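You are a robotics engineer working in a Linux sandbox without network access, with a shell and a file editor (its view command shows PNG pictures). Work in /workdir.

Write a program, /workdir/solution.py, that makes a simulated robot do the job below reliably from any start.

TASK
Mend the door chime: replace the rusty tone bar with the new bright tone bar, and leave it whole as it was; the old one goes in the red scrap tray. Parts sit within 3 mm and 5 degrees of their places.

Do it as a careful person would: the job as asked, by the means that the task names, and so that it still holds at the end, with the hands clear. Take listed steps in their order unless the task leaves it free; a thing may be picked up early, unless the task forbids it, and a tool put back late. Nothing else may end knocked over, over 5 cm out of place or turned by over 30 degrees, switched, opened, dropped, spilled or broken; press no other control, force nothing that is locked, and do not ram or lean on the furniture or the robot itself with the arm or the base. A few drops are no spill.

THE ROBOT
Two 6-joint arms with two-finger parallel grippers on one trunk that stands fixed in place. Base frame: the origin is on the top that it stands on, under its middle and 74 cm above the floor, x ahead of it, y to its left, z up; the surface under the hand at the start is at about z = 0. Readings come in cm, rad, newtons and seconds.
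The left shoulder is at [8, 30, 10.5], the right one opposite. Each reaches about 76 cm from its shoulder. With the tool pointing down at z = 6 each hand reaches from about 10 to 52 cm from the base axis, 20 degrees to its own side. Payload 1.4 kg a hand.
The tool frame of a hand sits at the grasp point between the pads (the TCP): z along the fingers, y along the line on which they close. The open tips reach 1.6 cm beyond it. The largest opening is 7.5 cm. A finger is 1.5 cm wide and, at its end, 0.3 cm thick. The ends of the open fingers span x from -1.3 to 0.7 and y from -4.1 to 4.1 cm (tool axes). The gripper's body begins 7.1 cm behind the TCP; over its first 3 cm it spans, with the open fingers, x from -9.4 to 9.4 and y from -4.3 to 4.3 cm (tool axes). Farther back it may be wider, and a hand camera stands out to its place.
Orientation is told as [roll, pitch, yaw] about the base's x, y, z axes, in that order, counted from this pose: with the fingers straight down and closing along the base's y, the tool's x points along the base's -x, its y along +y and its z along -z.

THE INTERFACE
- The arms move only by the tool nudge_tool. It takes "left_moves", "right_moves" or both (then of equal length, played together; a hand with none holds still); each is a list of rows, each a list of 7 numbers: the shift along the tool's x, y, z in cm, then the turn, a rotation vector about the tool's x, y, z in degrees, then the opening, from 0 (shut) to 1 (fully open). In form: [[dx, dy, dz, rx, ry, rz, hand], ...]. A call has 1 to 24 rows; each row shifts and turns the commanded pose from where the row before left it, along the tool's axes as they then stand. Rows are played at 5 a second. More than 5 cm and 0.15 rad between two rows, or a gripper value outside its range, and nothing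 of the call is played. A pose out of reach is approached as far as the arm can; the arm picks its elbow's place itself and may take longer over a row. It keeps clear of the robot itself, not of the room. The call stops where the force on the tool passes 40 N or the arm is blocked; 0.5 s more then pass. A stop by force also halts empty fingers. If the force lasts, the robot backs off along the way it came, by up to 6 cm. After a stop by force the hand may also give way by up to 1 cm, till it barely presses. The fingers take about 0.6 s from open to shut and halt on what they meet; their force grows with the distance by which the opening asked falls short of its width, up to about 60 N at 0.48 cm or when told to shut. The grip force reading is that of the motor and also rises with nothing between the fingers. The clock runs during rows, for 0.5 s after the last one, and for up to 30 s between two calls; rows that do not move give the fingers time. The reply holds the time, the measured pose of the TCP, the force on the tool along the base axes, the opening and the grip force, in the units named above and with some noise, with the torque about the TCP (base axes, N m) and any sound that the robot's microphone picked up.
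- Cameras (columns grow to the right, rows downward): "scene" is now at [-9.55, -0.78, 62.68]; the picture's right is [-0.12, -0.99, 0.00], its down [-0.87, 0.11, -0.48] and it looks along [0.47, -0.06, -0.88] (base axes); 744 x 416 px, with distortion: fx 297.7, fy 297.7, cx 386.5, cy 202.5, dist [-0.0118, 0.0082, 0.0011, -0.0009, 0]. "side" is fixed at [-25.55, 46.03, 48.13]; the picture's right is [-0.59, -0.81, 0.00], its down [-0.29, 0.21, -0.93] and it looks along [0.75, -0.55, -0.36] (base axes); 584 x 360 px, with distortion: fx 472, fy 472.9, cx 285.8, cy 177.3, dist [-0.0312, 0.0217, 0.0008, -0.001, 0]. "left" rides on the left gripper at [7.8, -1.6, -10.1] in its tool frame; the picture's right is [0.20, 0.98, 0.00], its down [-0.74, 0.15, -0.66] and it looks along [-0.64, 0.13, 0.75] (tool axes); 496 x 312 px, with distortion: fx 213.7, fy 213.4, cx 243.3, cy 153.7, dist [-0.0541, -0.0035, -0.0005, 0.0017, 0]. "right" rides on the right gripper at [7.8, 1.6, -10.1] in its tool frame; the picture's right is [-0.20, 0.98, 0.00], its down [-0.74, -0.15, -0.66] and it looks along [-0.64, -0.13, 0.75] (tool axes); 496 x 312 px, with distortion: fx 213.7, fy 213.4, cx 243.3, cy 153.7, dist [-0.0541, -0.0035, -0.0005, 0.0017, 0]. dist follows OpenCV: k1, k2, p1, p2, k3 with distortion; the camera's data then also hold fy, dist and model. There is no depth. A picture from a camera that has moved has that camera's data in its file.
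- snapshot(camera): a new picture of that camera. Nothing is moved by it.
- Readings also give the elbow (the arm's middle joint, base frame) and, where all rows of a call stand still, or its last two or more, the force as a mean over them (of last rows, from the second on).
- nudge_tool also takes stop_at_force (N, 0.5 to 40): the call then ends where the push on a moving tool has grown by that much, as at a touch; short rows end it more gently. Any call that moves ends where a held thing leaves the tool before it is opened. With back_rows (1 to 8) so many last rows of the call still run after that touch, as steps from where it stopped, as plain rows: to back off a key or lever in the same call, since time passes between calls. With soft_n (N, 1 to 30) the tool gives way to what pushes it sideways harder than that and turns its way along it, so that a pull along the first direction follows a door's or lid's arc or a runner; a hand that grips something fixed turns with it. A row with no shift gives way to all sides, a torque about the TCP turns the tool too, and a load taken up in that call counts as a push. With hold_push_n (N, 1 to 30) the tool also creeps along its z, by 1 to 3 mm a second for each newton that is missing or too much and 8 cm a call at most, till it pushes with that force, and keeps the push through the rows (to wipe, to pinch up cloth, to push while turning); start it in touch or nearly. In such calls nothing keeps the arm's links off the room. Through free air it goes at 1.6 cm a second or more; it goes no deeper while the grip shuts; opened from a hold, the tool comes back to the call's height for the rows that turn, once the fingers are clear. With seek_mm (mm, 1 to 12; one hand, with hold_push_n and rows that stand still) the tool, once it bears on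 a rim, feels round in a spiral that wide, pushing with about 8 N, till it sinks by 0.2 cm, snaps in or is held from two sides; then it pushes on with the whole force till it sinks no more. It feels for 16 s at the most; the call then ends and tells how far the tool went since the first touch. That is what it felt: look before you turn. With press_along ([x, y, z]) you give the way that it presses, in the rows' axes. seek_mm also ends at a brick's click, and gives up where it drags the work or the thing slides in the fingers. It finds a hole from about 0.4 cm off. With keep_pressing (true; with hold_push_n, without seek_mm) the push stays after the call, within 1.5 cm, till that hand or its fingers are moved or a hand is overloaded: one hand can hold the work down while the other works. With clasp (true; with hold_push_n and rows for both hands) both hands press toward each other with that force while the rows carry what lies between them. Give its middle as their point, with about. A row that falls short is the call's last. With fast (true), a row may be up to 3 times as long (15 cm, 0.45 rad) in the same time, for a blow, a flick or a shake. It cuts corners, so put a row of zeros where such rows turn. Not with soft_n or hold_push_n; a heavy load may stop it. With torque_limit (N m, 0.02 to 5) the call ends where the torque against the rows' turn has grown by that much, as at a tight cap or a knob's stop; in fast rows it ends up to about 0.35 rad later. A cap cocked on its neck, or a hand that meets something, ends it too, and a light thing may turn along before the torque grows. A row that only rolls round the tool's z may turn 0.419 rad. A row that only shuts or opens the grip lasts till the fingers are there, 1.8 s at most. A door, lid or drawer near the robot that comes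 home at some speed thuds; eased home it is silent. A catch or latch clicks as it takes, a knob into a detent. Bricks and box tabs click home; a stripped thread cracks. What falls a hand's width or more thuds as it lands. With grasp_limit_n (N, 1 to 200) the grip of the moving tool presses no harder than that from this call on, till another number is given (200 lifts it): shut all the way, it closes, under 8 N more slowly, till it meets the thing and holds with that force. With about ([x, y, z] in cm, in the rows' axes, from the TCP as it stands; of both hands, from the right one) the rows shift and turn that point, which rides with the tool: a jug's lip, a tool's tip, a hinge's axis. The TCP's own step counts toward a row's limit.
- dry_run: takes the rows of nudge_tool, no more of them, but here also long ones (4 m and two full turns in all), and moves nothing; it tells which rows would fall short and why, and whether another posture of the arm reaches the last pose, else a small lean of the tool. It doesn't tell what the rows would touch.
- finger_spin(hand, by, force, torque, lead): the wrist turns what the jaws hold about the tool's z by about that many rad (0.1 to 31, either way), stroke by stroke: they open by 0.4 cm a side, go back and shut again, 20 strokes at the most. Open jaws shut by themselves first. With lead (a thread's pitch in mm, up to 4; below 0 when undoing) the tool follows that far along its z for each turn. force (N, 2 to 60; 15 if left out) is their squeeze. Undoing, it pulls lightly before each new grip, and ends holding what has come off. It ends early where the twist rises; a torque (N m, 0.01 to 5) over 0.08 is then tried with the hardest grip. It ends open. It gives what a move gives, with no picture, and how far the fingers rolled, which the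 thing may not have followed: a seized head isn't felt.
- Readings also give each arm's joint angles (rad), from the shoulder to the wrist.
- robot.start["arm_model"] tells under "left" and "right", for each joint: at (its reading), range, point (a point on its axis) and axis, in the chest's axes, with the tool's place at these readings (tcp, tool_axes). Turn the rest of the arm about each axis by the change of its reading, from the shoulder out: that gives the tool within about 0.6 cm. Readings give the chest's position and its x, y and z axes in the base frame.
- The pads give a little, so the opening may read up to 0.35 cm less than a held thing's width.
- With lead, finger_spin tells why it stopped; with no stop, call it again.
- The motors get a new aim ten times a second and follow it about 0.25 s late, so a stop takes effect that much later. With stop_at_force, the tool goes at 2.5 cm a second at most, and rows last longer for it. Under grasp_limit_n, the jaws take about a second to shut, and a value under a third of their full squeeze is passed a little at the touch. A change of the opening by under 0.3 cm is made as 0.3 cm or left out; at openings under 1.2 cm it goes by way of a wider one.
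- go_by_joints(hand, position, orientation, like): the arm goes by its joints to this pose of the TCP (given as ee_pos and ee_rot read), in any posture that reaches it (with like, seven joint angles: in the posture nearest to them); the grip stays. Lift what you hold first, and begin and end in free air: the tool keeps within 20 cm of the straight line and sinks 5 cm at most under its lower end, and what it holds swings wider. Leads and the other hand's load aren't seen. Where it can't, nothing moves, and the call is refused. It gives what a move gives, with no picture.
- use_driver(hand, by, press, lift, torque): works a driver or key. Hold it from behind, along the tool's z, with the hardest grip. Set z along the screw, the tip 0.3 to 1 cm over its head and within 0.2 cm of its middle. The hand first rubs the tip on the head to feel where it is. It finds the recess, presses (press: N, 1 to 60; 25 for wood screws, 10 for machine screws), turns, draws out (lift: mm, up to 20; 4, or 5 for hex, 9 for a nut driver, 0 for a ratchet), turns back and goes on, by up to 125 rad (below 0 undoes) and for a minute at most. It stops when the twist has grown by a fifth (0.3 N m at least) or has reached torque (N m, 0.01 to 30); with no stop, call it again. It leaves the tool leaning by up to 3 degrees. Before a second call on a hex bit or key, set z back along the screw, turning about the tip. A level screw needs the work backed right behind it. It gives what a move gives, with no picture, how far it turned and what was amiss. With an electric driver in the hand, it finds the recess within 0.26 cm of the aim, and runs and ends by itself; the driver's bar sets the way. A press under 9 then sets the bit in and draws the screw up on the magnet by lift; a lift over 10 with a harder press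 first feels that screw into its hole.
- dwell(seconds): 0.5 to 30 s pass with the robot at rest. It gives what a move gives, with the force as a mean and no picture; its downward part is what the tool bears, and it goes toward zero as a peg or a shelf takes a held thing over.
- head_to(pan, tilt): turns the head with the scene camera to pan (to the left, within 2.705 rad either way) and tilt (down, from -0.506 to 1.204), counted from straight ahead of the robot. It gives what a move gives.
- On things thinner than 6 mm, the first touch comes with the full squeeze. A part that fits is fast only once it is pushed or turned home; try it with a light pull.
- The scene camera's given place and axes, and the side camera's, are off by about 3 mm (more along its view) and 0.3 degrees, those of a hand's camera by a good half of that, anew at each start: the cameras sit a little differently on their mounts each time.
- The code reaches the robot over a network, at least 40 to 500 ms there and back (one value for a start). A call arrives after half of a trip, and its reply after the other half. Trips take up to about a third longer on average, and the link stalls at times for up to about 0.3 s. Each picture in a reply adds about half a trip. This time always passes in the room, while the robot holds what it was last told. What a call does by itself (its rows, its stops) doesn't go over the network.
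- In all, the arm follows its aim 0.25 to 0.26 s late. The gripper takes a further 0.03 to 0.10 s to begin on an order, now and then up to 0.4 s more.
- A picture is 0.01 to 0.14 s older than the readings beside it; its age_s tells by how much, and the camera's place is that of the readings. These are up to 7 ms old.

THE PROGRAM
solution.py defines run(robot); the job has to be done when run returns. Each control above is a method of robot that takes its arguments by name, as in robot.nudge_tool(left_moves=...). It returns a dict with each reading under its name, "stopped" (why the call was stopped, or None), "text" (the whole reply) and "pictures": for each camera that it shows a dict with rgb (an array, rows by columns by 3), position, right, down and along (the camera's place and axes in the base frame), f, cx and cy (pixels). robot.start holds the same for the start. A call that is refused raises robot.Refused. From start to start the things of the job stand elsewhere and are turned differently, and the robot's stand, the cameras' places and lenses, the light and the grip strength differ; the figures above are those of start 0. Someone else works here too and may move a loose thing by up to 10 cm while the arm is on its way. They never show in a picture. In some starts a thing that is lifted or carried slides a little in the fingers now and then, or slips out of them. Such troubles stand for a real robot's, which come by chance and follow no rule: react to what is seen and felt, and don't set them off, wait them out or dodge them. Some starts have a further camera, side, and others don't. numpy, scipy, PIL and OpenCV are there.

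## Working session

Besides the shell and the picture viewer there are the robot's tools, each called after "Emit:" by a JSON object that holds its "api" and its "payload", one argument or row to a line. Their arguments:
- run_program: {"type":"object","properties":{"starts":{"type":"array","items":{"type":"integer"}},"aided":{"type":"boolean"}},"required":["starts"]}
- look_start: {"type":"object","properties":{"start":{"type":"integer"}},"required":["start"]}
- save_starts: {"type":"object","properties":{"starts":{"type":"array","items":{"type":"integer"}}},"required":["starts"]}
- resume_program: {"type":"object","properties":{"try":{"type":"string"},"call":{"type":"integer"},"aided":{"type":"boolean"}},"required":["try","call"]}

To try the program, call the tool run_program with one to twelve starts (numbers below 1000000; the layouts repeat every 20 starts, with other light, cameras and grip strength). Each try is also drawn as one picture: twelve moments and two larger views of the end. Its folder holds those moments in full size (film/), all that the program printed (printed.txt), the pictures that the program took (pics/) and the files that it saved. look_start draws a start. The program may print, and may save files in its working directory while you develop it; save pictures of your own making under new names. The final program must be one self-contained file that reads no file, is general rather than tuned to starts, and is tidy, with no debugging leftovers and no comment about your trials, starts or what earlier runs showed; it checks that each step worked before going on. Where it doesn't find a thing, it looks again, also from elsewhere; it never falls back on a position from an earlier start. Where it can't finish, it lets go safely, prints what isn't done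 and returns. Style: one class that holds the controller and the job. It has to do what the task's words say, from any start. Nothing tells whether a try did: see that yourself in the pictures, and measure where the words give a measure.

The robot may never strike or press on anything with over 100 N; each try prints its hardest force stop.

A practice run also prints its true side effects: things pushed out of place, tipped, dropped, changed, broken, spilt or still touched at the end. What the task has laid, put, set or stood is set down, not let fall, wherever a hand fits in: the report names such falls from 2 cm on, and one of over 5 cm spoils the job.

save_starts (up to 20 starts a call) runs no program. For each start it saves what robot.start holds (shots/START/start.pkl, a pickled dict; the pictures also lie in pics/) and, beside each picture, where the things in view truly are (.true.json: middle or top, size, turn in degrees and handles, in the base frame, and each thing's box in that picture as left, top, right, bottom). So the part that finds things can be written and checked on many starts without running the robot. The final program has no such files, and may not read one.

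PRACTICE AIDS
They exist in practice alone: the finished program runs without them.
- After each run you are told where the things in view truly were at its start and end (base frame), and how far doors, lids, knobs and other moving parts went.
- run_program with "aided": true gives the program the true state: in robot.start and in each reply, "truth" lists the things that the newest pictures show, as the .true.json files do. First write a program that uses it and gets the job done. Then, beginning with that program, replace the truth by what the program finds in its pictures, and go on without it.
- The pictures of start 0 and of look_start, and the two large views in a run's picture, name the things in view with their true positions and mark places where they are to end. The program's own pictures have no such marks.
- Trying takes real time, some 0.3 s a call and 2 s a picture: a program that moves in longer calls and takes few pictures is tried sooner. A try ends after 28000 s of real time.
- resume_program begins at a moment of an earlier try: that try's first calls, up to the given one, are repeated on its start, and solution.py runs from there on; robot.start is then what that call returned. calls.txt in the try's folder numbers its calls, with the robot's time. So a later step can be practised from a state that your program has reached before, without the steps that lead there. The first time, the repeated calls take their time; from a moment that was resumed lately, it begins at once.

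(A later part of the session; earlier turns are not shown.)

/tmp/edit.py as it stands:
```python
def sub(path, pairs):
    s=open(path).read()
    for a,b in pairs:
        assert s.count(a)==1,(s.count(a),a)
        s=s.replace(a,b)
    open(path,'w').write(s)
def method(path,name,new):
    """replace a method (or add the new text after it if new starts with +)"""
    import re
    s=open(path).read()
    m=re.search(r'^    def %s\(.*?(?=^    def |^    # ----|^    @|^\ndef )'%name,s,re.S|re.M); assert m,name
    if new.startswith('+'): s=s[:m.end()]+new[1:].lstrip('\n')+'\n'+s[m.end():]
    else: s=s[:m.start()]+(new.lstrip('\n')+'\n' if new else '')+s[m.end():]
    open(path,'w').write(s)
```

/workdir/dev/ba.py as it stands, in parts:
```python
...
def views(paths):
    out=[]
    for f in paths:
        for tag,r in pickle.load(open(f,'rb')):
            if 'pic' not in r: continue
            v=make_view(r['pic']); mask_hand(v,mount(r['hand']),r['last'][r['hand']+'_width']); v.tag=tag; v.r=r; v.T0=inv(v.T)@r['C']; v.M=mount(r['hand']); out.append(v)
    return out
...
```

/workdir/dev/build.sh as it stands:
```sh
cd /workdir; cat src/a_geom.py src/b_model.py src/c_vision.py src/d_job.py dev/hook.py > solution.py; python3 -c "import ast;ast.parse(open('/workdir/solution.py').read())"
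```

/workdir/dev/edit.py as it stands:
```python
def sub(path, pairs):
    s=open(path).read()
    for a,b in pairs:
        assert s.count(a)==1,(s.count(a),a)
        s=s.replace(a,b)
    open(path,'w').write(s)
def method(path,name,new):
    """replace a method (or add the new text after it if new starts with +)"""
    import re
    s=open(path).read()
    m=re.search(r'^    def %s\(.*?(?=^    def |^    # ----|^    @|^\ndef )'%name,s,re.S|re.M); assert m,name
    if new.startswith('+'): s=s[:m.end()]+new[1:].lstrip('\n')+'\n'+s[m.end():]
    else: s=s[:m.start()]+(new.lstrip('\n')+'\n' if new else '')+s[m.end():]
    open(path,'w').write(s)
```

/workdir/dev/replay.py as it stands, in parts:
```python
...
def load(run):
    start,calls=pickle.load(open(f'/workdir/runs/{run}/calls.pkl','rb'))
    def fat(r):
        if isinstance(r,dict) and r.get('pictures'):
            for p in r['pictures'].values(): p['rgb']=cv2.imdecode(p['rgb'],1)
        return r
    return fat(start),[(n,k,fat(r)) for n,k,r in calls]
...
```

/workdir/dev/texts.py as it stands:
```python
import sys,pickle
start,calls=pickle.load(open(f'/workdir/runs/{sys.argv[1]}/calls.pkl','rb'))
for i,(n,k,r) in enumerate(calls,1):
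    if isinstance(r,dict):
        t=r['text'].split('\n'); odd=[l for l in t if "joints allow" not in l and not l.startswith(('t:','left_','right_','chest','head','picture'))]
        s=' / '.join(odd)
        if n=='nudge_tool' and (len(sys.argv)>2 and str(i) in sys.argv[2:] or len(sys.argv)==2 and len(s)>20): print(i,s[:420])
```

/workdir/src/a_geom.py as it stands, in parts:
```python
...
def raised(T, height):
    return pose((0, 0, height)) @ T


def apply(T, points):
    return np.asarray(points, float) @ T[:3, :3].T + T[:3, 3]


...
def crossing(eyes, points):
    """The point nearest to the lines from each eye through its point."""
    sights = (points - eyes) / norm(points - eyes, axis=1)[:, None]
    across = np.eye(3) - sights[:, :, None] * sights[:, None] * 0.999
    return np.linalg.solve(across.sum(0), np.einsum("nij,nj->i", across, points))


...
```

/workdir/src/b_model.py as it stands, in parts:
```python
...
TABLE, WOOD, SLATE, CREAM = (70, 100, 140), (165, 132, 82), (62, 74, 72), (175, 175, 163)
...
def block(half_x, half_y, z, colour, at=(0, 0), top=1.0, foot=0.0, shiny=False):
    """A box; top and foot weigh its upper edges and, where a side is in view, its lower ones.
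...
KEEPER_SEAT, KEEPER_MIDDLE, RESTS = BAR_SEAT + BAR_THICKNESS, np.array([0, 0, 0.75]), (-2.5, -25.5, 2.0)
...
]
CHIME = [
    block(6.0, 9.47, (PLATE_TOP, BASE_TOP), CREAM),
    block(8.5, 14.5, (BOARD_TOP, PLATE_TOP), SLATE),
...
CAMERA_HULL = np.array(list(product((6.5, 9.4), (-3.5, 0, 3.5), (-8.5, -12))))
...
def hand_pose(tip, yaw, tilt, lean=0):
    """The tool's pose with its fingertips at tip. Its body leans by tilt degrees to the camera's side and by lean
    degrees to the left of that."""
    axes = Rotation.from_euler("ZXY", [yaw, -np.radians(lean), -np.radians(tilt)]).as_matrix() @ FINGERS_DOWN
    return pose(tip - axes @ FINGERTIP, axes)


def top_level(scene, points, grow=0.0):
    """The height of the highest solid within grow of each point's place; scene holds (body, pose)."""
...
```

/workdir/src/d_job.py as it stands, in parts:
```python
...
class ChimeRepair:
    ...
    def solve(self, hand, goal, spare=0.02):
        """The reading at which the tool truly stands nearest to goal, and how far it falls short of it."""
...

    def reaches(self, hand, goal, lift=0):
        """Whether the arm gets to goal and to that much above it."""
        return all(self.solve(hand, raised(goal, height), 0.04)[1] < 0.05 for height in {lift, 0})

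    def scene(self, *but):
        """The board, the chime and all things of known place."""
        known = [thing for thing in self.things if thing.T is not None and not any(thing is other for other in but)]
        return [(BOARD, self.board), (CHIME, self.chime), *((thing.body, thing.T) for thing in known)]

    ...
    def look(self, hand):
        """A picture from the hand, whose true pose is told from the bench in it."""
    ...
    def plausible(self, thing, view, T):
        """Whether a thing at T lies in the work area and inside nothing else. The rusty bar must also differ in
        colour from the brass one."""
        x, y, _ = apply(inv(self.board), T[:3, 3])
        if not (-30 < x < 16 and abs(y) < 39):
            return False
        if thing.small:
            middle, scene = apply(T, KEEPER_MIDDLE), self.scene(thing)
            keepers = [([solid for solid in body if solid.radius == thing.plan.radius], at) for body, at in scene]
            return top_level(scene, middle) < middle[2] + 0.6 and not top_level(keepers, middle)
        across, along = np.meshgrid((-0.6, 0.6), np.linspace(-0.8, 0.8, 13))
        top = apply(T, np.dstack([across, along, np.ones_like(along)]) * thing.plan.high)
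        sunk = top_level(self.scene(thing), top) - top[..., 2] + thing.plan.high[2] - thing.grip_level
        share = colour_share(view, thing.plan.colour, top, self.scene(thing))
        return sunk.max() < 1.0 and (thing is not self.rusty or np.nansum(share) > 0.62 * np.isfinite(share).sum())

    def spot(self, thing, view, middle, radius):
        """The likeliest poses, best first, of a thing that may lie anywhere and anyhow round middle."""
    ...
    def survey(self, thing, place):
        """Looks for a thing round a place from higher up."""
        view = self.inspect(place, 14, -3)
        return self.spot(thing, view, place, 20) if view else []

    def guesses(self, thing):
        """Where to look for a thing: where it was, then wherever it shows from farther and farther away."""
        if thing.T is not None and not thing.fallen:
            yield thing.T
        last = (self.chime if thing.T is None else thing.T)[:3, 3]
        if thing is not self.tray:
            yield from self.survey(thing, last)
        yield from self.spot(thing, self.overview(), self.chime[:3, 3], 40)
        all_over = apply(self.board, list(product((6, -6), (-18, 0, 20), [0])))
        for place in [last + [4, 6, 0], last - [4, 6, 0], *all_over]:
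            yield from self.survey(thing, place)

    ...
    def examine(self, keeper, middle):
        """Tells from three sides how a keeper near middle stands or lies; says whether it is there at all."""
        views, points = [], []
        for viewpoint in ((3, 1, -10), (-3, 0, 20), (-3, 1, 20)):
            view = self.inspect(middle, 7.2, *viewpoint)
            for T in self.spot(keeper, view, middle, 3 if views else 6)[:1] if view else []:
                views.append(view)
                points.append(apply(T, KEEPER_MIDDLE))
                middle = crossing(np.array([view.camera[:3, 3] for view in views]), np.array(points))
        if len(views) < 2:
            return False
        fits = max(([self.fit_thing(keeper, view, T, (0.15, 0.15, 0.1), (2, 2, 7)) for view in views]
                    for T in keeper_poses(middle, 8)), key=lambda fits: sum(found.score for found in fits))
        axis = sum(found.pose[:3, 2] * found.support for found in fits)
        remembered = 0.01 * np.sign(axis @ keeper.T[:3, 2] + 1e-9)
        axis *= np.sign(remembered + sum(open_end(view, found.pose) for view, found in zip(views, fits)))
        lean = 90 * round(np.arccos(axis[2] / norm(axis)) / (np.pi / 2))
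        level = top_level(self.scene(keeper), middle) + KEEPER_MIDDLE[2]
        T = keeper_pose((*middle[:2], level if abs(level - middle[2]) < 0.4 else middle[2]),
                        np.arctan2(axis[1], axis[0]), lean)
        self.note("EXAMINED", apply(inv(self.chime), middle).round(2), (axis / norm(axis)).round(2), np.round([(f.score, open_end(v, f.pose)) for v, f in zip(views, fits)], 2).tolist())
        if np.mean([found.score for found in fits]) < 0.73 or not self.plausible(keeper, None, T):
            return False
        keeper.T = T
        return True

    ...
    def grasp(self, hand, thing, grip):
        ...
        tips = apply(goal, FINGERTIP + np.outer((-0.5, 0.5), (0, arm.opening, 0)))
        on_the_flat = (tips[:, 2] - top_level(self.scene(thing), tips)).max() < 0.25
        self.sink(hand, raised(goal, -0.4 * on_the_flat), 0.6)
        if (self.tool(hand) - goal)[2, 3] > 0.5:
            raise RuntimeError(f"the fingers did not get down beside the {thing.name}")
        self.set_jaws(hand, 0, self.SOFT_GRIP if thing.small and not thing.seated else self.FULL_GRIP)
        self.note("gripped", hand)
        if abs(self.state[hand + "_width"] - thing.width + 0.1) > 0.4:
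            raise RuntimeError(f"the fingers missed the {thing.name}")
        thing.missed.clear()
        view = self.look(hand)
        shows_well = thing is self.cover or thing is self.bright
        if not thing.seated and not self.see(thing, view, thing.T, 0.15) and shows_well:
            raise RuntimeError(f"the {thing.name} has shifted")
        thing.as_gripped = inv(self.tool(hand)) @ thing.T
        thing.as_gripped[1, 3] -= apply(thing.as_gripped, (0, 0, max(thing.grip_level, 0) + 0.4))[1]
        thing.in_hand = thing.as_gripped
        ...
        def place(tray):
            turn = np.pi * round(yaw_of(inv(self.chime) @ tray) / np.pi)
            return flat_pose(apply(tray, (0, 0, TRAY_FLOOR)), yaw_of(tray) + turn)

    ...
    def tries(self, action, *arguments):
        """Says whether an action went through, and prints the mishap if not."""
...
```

```bash
cd /workdir; awk '$1>=96 && $1<=126' runs/020_start28/log.txt | grep -v " see " | cut -c1-200; python3 dev/texts.py 020_start28 111 112 113 114 115 116 | cut -c1-400
```

```text
 96 140.0 sink r tip [-0.41 6.31 3.07] lead [0.03 -0.08 -0.93] F [-1.6 -0.5 4.6] w 2.67 off [0.05 -0.02 0.12]
 97 140.8 sink r tip [-0.42 6.31 3.06] lead [0.01 -0.08 -1.07] F [-0.2 0.2 4.8] w 2.67 off [0.03 -0.02 0.12]
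 99 143.5 gripped r tip [-0.40 6.33 3.08] lead [0.12 -0.13 -0.35] F [-1.6 -1.9 1.1] w 1.39 
100 143.5 look right sc 0.54 sup 102 x [0.03 0.12 -0.01][0.1 0.0 0.1] g [0.8 0.8 0.8]
102 151.4 move r tip [5.04 -22.65 2.49] lead [-0.12 -0.60 -0.01] F [2.9 2.9 2.0] w 1.35 thing [5.03 -21.88 3.04][109.7 0.8 0.5] off [0.04 0.56 -0.12]
103 151.4 look right sc 0.84 sup 18 x [0.02 -0.01 -0.02][0.0 0.2 -0.0] g [0.8 0.7 0.8]
104 152.7 sink r tip [5.05 -22.65 2.41] lead [-0.14 -0.88 -0.36] F [2.8 3.7 3.6] w 1.35 thing [5.00 -21.87 2.71][110.1 0.7 0.9] off [0.03 0.55 1.81]
105 153.7 sink r tip [5.12 -22.65 2.36] lead [-0.21 -1.17 -0.70] F [1.3 4.2 5.2] w 1.35 thing [5.06 -21.87 2.67][110.2 0.7 1.4] off [0.09 0.54 1.76]
106 154.8 sink r tip [5.20 -22.67 2.33] lead [-0.33 -1.45 -1.05] F [1.1 6.5 5.5] w 1.35 thing [5.14 -21.88 2.64][110.6 0.9 2.2] off [0.16 0.52 1.74]
109 158.9 move r tip [4.90 -22.84 4.88] lead [-0.03 -0.11 0.54] F [-2.0 -1.2 -0.2] w 2.67 off [0.02 -0.00 -0.71]
110 158.9 look right sc 0.94 sup 22 x [0.05 0.01 0.04][0.0 0.1 -0.0] g [0.8 0.7 0.8]
111 162.2 move r tip [-7.42 -40.05 12.06] lead [-0.24 -0.09 -0.04] F [-0.2 0.4 -0.6] w 2.67 off [0.22 0.08 -0.33]
112 162.2 look scene sc 0.73 sup 125 x [-0.06 -0.21 -0.50][0.1 0.0 -0.2] g [1.3 1.3 1.3]
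113 169.4 move r tip [11.52 -38.18 7.27] lead [0.09 -0.24 -0.10] F [-1.2 0.4 -0.4] w 7.49 off [-0.08 0.24 0.07]
114 169.4 look right sc 1.00 sup 6 x [0.03 0.00 -0.00][0.0 0.0 -0.0] g [1.0 1.0 1.0]
115 175.7 MISHAP the right hand was stopped
116 176.9 MISHAP the right hand was stopped
117 180.1 move r tip [-7.96 -40.39 11.70] lead [0.32 0.23 0.37] F [-1.5 1.4 -0.2] w 7.49 off [-0.34 -0.27 -0.69]
118 184.8 move l tip [6.10 3.19 13.71] lead [-0.13 -0.18 0.27] F [-2.2 0.4 -0.5] w 7.49 off [0.11 0.19 -0.29]
119 184.8 look left sc 0.59 sup 130 x [0.03 0.60 0.14][-0.1 -0.5 0.3] g [1.1 1.0 1.1]
120 191.7 move l tip [-7.49 45.54 12.07] lead [-0.31 0.16 0.30] F [0.6 -1.0 -0.1] w 7.49 off [0.31 -0.17 -0.32]
121 195.8 move r tip [-5.19 -4.36 6.93] lead [0.06 0.35 0.16] F [0.1 0.3 0.1] w 7.49 off [0.13 -0.44 -0.27]
122 195.8 look right sc 0.65 sup 126 x [-0.01 0.03 0.00][-0.0 0.1 -0.1] g [0.7 0.7 0.7]
123 202.1 move r tip [-8.24 -7.16 6.91] lead [-0.07 0.23 0.35] F [0.8 1.6 0.4] w 7.49 off [0.09 -0.22 -0.28]
124 202.1 look right sc 0.70 sup 127 x [-0.04 -0.03 0.08][0.1 0.1 -0.0] g [0.9 0.8 0.8]
125 208.2 move r tip [-0.70 -7.42 6.64] lead [0.18 0.35 0.30] F [-0.6 -0.4 0.0] w 7.49 off [-0.12 -0.37 -0.56]
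126 208.2 look right sc 0.69 sup 138 x [0.09 -0.06 0.07][-0.1 0.1 0.1] g [0.8 0.7 0.7]
126 208.2 EXAMINED [-4.11 -4.36  5.49] [ 0.92  0.38 -0.  ] [[0.78, 0.16], [0.82, 0.0]]
111 stops so far: 1, the hardest at 40 N
113 stops so far: 1, the hardest at 40 N
115 right hand out of reach, approached as far as the arm can: row 18 (row 18: the arm would meet the robot's body; short by 1.7 cm and 0.105 rad) / stops so far: 1, the hardest at 40 N
116 right hand out of reach, approached as far as the arm can: row 3 (row 3: the arm would meet the robot's body; short by 0.5 cm and 0.105 rad) / stops so far: 1, the hardest at 40 N
```

```bash
cd /workdir; ls runs/020_start28 runs/020_start28/film shots/8 shots/8/pics 2>/dev/null | head -50; python3 - <<'E'
import json,glob
for s in (8,0,2,12):
    f=glob.glob(f'/workdir/shots/{s}/**/*scene*.true.json',recursive=True)[0]
    d=json.load(open(f))
    print(s)
    for t in (d if isinstance(d,list) else d.get('things',d)):
        print('  ',{k:v for k,v in t.items() if k!='box'})
    if s==8: continue
    break
E
```

```text
runs/020_start28:
calls.pkl
calls.txt
film
film.png
log.txt
pics
printed.txt
solution.py

runs/020_start28/film:
00_0s.png
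01_27s.png
02_56s.png
03_82s.png
04_111s.png
05_141s.png
06_185s.png
07_239s.png
08_300s.png
09_364s.png
10_486s.png
11_589s.png

shots/8:
pics
start.pkl

shots/8/pics:
000_left.json
000_left.png
000_left.true.json
000_right.json
000_right.png
000_right.true.json
000_scene.json
000_scene.png
000_scene.true.json
000_side.json
000_side.png
000_side.true.json
8
   {'name': 'bright tone bar', 'centre': [36.9, -28.5, 2.2], 'size': [13.5, 2.2, 0.3], 'yaw': -90.0, 'tilt': 0, 'foot_top_z': [2.0, 2.3]}
   {'name': 'chime cover', 'centre': [39.4, -3.0, 4.8], 'size': [20.0, 13.0, 5.6], 'yaw': -90.0, 'tilt': 0, 'foot_top_z': [2.0, 7.6]}
   {'name': 'red scrap tray', 'top': [37.4, 23.0, 1.5], 'size': [16.2, 10.2], 'yaw': -90.0}
   {'name': 'red scrap tray', 'centre': [37.4, 23.0, 2.7], 'size': [17.0, 11.0, 3.0], 'yaw': -90.0, 'tilt': 0, 'foot_top_z': [1.2, 4.2]}
   {'name': 'orange crew t-shirt', 'centre': [49.1, -51.1, 4.6], 'corners': [[59.3, -41.6, 1.5], [39.6, -43.1, 0.5], [37.4, -55.7, 1.0], [57.8, -59.8, 6.8]], 'top_z': 14.1, 'own_corners': [[53.4, -41.3, 0.2], [51.5, -44.5, 0.2], [45.1, -41.5, 3.1], [46.5, -41.6, 0.4]], 'lies_open': 0.12, 'neck': [47.0, -57.0, 7.9]}
   {'name': 'chime test plate', 'centre': [39.4, -3.0, 3.1], 'size': [29.0, 17.0, 3.8], 'yaw': -90.0, 'tilt': 0, 'foot_top_z': [1.2, 5.0]}
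   {'name': 'chime repair board', 'centre': [43.4, -3.0, 1.0], 'size': [70.0, 26.5, 2.0], 'yaw': -90.0, 'tilt': 0, 'foot_top_z': [0.0, 2.0]}
   {'name': 'door chime leaflet', 'centre': [67.7, -1.0, 13.3], 'size': [42.0, 19.3, 26.5], 'yaw': -89.0, 'tilt': 0, 'foot_top_z': [0.0, 26.5]}
0
   {'name': 'bright tone bar', 'centre': [36.9, -38.5, 2.2], 'size': [13.5, 2.2, 0.3], 'yaw': -90.0, 'tilt': 0, 'foot_top_z': [2.0, 2.3]}
   {'name': 'chime cover', 'centre': [39.4, -13.0, 4.8], 'size': [20.0, 13.0, 5.6], 'yaw': -90.0, 'tilt': 0, 'foot_top_z': [2.0, 7.6]}
   {'name': 'red scrap tray', 'top': [37.4, 13.0, 1.5], 'size': [16.2, 10.2], 'yaw': -90.0}
   {'name': 'chime test plate', 'centre': [39.4, -13.0, 3.1], 'size': [29.0, 17.0, 3.8], 'yaw': -90.0, 'tilt': 0, 'foot_top_z': [1.2, 5.0]}
   {'name': 'red scrap tray', 'centre': [37.4, 13.0, 2.7], 'size': [17.0, 11.0, 3.0], 'yaw': -90.0, 'tilt': 0, 'foot_top_z': [1.2, 4.2]}
   {'name': 'chime repair board', 'centre': [43.4, -13.0, 1.0], 'size': [70.0, 26.5, 2.0], 'yaw': -90.0, 'tilt': 0, 'foot_top_z': [0.0, 2.0]}
   {'name': 'door chime leaflet', 'centre': [67.9, -13.4, 13.3], 'size': [42.0, 19.3, 26.5], 'yaw': -88.0, 'tilt': 0, 'foot_top_z': [0.0, 26.5]}
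   {'name': 'orange crew t-shirt', 'centre': [49.1, -61.1, 4.6], 'corners': [[59.3, -51.6, 1.5], [39.6, -53.1, 0.5], [37.4, -65.7, 1.0], [57.8, -69.8, 6.8]], 'top_z': 14.1, 'own_corners': [[53.4, -51.3, 0.2], [51.5, -54.5, 0.2], [45.1, -51.5, 3.1], [46.5, -51.6, 0.4]], 'lies_open': 0.12, 'neck': [47.0, -67.0, 7.9]}
```

View /workdir/runs/020_start28/film.png

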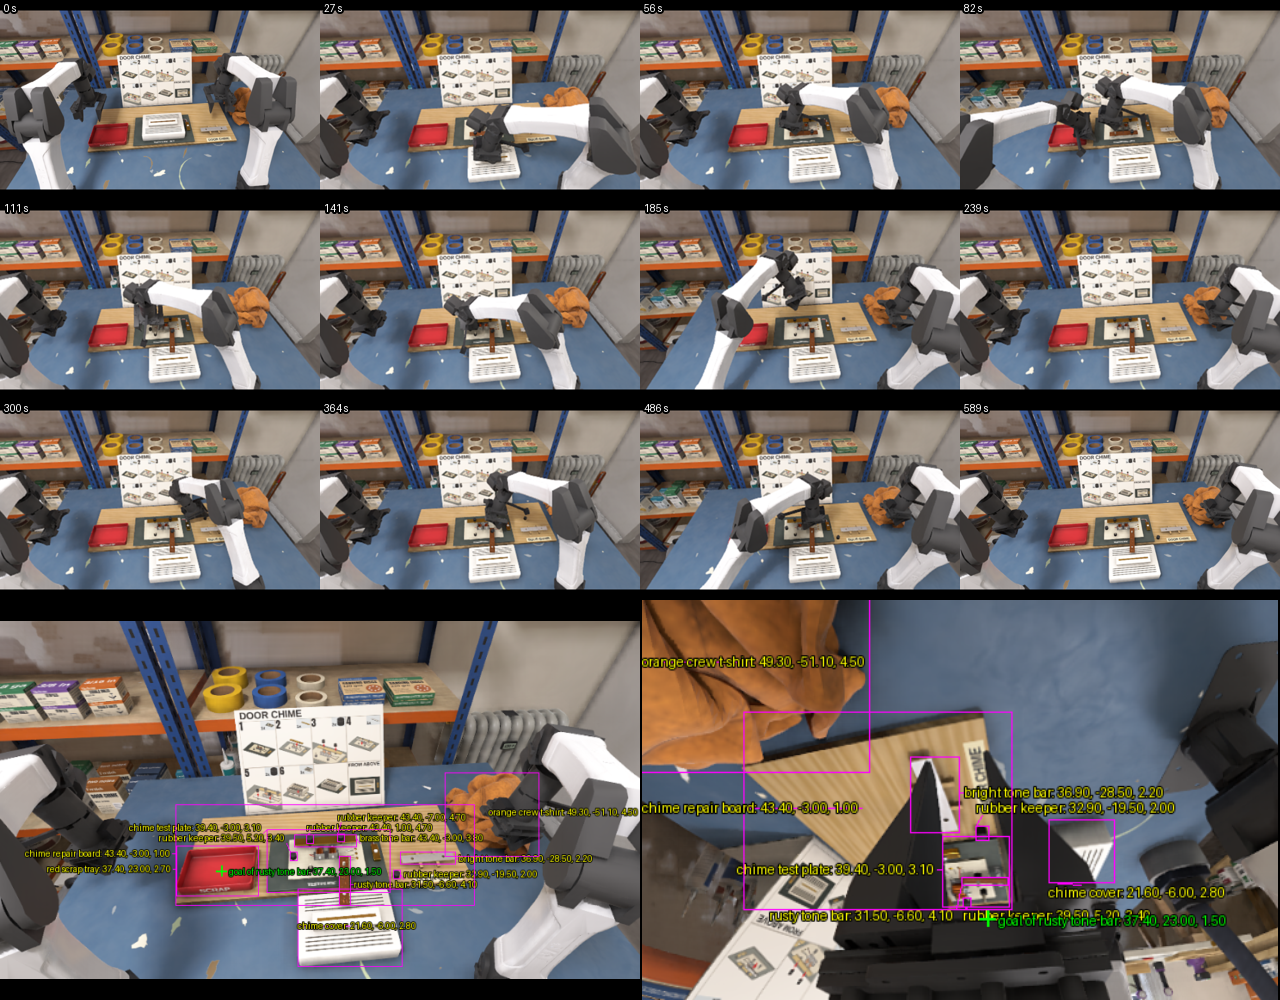

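```bash
cd /workdir; python3 - <<'E'
import json,glob,numpy as np
for s in range(20):
    d=json.load(open(f'/workdir/shots/{s}/pics/000_scene.true.json'))
    d=d if isinstance(d,list) else d['things']
    c=np.array([t for t in d if t['name']=='chime cover'][0]['centre'])
    print(s,c[:2],[(t['name'][:12],tuple((np.array(t['centre'])-c)[:2].round(1).tolist()),t.get('top_z',t.get('foot_top_z'))) for t in d if 'centre' in t and not any(k in t['name'] for k in('chime cover','test plate','board','tray','bright'))])
import pickle
st=pickle.load(open('shots/0/start.pkl','rb'))
print(st['arm_model']['right']['point'], st['arm_model']['right']['range'])
E
```

```text
0 [ 39.4 -13. ] [('door chime l', (28.5, -0.4), [0.0, 26.5]), ('orange crew ', (9.7, -48.1), 14.1)]
1 [ 34.4 -13. ] [('door chime l', (28.5, 2.2), [0.0, 26.5]), ('orange crew ', (9.7, -48.1), 14.1)]
2 [ 34.4 -18. ] [('door chime l', (27.9, 0.0), [0.0, 26.5]), ('orange crew ', (9.7, -48.1), 14.1)]
3 [ 39.4 -13. ] [('door chime l', (29.2, 0.7), [0.0, 26.5]), ('orange crew ', (9.7, -48.1), 14.1)]
4 [ 34.4 -13. ] [('door chime l', (28.4, 2.4), [0.0, 26.5]), ('orange crew ', (9.7, -48.1), 14.1)]
5 [ 34.4 -13. ] [('door chime l', (29.0, 2.8), [0.0, 26.5]), ('orange crew ', (9.7, -48.1), 14.1)]
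6 [ 34.4 -13. ] [('door chime l', (28.6, 1.0), [0.0, 26.5]), ('orange crew ', (9.7, -48.1), 14.1)]
7 [ 34.4 -18. ] [('door chime l', (29.0, -0.8), [0.0, 26.5]), ('orange crew ', (9.7, -48.1), 14.1)]
8 [39.4 -3. ] [('orange crew ', (9.7, -48.1), 14.1), ('door chime l', (28.3, 2.0), [0.0, 26.5])]
9 [ 34.4 -13. ] [('door chime l', (28.6, 2.0), [0.0, 26.5]), ('orange crew ', (9.7, -48.1), 14.1)]
10 [ 34.4 -13. ] [('door chime l', (28.7, 2.7), [0.0, 26.5]), ('orange crew ', (9.7, -48.1), 14.1)]
11 [ 34.4 -18. ] [('door chime l', (28.3, 2.0), [0.0, 26.5]), ('orange crew ', (9.7, -48.1), 14.1)]
12 [39.4 -8. ] [('orange crew ', (9.7, -48.1), 14.1), ('door chime l', (27.9, 0.0), [0.0, 26.5])]
13 [ 34.4 -13. ] [('door chime l', (27.9, 0.0), [0.0, 26.5]), ('orange crew ', (9.7, -48.1), 14.1)]
14 [39.4 -8. ] [('orange crew ', (9.7, -48.1), 14.1), ('door chime l', (27.9, 0.0), [0.0, 26.5])]
15 [ 34.4 -13. ] [('door chime l', (27.9, 0.0), [0.0, 26.5]), ('orange crew ', (9.7, -48.1), 14.1)]
16 [ 34.4 -13. ] [('door chime l', (27.9, 0.0), [0.0, 26.5]), ('orange crew ', (9.7, -48.1), 14.1)]
17 [ 34.4 -13. ] [('door chime l', (27.9, 0.0), [0.0, 26.5]), ('orange crew ', (9.7, -48.1), 14.1)]
18 [ 34.4 -13. ] [('door chime l', (27.9, 0.0), [0.0, 26.5]), ('orange crew ', (9.7, -48.1), 14.1)]
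19 [ 34.4 -13. ] [('door chime l', (27.9, 0.0), [0.0, 26.5]), ('orange crew ', (9.7, -48.1), 14.1)]
[[6.0, -30.0, -4.09], [8.0, -29.98, 0.0], [8.0, -29.98, 0.0], [19.5, -29.91, 23.76], [44.66, -29.74, 25.63], [48.44, -29.72, 18.14], [44.41, -29.73, 14.7]] [[-2.58309, 3.01942], [-1.53589, 2.05949], [0.0, 0.0], [0.03491, 3.05433], [-1.53589, 1.53589], [0.03491, 3.10669], [-2.05949, 2.05949]]
```

```bash
cd /workdir; python3 - <<'E'
import sys; sys.path.insert(0,'dev')
from edit import *
sub('src/b_model.py',[('''CHIME = [
''','''KEEP_OUT = [block(13, 12, (0, 14), TABLE, (10, -50.5)), block(10, 24, (0, 27), TABLE, (28, 0))]  # not the job's
CHIME = [
''')])
method('src/d_job.py','reaches','''
    def reaches(self, hand, goal, lift=0):
        """Whether the arm gets to goal and to that much above it, clear of itself and of what is beside the board."""
        shoulder, points = apply(self.chest, self.arms[hand].model["point"][1]), apply(goal, CAMERA_HULL)
        if norm((goal[:3, 3] - shoulder)[:2]) < 16 or (top_level([(KEEP_OUT, self.board)], points) > points[:, 2]).any():
            return False
        return all(self.solve(hand, raised(goal, height), 0.04)[1] < 0.05 for height in {lift, 0})
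''')
method('src/d_job.py','inspect','''
    def inspect(self, place, heights, beyond, heading=1.0, least_tilt=-10):
        """A picture of a place from the nearest free hand that gets its fingertips to one of those heights and that
        far beyond it, or None. heading is a share of the hand's usual one."""
        hands = sorted(self.arms, key=lambda hand: norm(self.arms[hand].rest[:2] - place[:2] + [0, 12]))
        for hand, height, tilt in product(hands, heights, range(least_tilt, 40, 10)):
            yaw = heading * self.HEADING[hand]
            goal = hand_pose(np.r_[place[:2] + beyond * np.array([np.cos(yaw), np.sin(yaw)]), height], yaw, tilt)
            if not self.arms[hand].held and self.reaches(hand, goal):
                self.arms[hand].opening = self.FULL_OPENING
                return self.look(hand) if self.tries(self.bring, hand, goal) else None
        return None
''')
sub('src/d_job.py',[
('self.inspect(place, 14, -3)','self.inspect(place, (14, 11, 8), -3)'),
('''            view = self.inspect(middle, 7.2, *viewpoint)
            for T in self.spot(keeper, view, middle, 3 if views else 6)[:1] if view else []:
                views.append(view)
                points.append(apply(T, KEEPER_MIDDLE))
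                middle = crossing(np.array([view.camera[:3, 3] for view in views]), np.array(points))
''','''            view = self.inspect(middle, [7.2], *viewpoint)
            for T in self.spot(keeper, view, middle, 3 if views else 6)[:1] if view else []:
                views.append(view)
                points.append(apply(T, KEEPER_MIDDLE))
                middle = crossing(np.array([view.camera[:3, 3] for view in views]), np.array(points))
            if view and not views:
                break
'''),
('if thing.T is not None and not thing.fallen:\n            yield thing.T','if thing.T is not None and (thing.small or not thing.fallen):\n            yield thing.T'),
('-30 < x < 16 and abs(y) < 39','-30 < x < 16 and abs(y) < 37'),
('''            raise RuntimeError(f"the fingers missed the {thing.name}")''','''            thing.seated &= thing.snaps
            raise RuntimeError(f"the fingers missed the {thing.name}")'''),
])
E
sh dev/build.sh; cat dev/t3.py; time python3 dev/t3.py | tail -22
```

```text
import sys,pickle,json,time; sys.path.insert(0,'/workdir/dev')
from replay import *
S=module('/workdir/solution.py')
class R:
    class Refused(Exception): pass
for s in range(20):
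    r=R(); r.start=pickle.load(open(f'/workdir/shots/{s}/start.pkl','rb'))
    tr={t['name']:t for t in json.load(open(f'/workdir/shots/{s}/pics/000_scene.true.json'))['things'] if 'centre' in t}
    t0=time.time(); j=S.ChimeRepair(r); j.prepare(); t1=time.time()
    out=[s,(j.chime[:2,3]-tr['chime cover']['centre'][:2]).round(2),None if j.tray.T is None else (j.tray.T[:3,3]-tr['red scrap tray']['centre']+[0,0,1.5]).round(2),round(t1-t0,1)]
    C=j.chime
    for th,tg in((j.cover,j.cover.parking),(j.keepers[0],j.keepers[0].parking),(j.keepers[1],j.keepers[1].parking),(j.rusty,C@S.pose((-2,26,1.5))),(j.bright,C@S.pose(j.bright.seat))):
        try:
            p=j.plan_grip(th,th.T,tg); out.append('%s%d/%d'%(p.hand[0],round(np.degrees(np.arccos(-p.grip[2,2]))),round(np.degrees(S.yaw_of(p.T)))))
        except RuntimeError as e: out.append('X')
        if th is j.cover: th.T=tg
        if th.small: th.T=tg
    print(*out,round(time.time()-t1,1),tr['chime cover']['centre'][:2])
0 [ 0.16 -0.04] [ 0.37  0.04 -0.16] 1.8 r5/0 r20/0 r20/0 r25/0 r5/0 0.6 [39.4, -13.0]
1 [0.45 0.07] [ 0.1  -0.3   0.35] 1.7 r5/0 r20/0 r20/0 r15/0 r5/0 0.6 [34.4, -13.0]
2 [-0.11  0.14] [-0.05  0.12 -0.28] 1.8 r5/0 r20/0 r20/0 r5/0 r5/0 0.5 [34.4, -18.0]
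3 [0.01 0.21] [-0.55 -0.22  0.32] 1.7 r5/0 r20/0 r20/0 r25/0 r5/0 0.6 [39.4, -13.0]
4 [0.15 0.16] [-0.48 -0.36  1.19] 1.8 r5/0 r20/0 r20/0 r15/0 r5/0 0.5 [34.4, -13.0]
5 [-0.66  0.1 ] [-0.15  0.3  -0.67] 1.6 r5/0 r20/0 r20/0 r15/0 r5/0 0.5 [34.4, -13.0]
6 [0.36 0.08] [-0.05 -0.37  0.63] 1.7 r5/0 r20/0 r20/0 r15/0 r5/0 0.5 [34.4, -13.0]
7 [-0.23 -0.18] [-1.   -0.67  0.78] 1.7 r5/0 r20/0 r20/0 r5/0 r5/0 0.5 [34.4, -18.0]
8 [ 0.48 -0.12] [-0.43 -0.81  1.1 ] 1.8 r10/0 r20/0 r20/0 l5/0 r5/0 0.7 [39.4, -3.0]
9 [-0.29  0.03] [-0.53 -0.21  0.16] 1.8 r5/0 r20/0 r20/0 r15/0 r5/0 0.6 [34.4, -13.0]
10 [0.29 0.31] [-0.74 -0.33  0.87] 1.8 r5/0 r20/0 r20/0 r15/0 r5/0 0.5 [34.4, -13.0]
11 [0.69 0.17] [ 1.11  0.23 -0.58] 1.6 r5/0 r20/0 r20/0 r10/0 r5/0 0.5 [34.4, -18.0]
12 [-0.53  0.  ] [-1.32 -0.74  0.97] 1.7 r5/0 r20/0 r20/0 r30/0 r5/0 0.7 [39.4, -8.0]
13 [-0.26 -0.49] [-0.03 -0.51  0.04] 1.7 r5/0 r20/0 r20/0 r15/0 r5/0 0.5 [34.4, -13.0]
14 [0.26 0.21] [ 0.17  0.16 -0.12] 1.7 r5/0 r20/0 r20/0 r35/0 r5/0 0.7 [39.4, -8.0]
15 [0.71 0.69] [ 0.86  0.84 -0.51] 1.8 r5/0 r20/0 r20/0 r20/0 r5/0 0.6 [34.4, -13.0]
16 [0.79 0.15] [ 1.22  0.32 -0.53] 1.7 r5/0 r20/0 r20/0 r15/0 r5/0 0.5 [34.4, -13.0]
17 [ 0.41 -0.04] [ 0.93  0.21 -0.65] 1.7 r5/0 r20/0 r20/0 r15/0 r5/0 0.6 [34.4, -13.0]
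18 [0.06 0.15] [-1.04 -0.47  1.04] 1.8 r5/0 r20/0 r20/0 r15/0 r5/0 0.5 [34.4, -13.0]
19 [ 0.42 -0.32] [ 0.11 -0.7   0.37] 1.7 r5/0 r20/0 r20/0 r15/0 r5/0 0.6 [34.4, -13.0]
real	0m46.366s
user	0m46.053s
sys	0m0.514s
```

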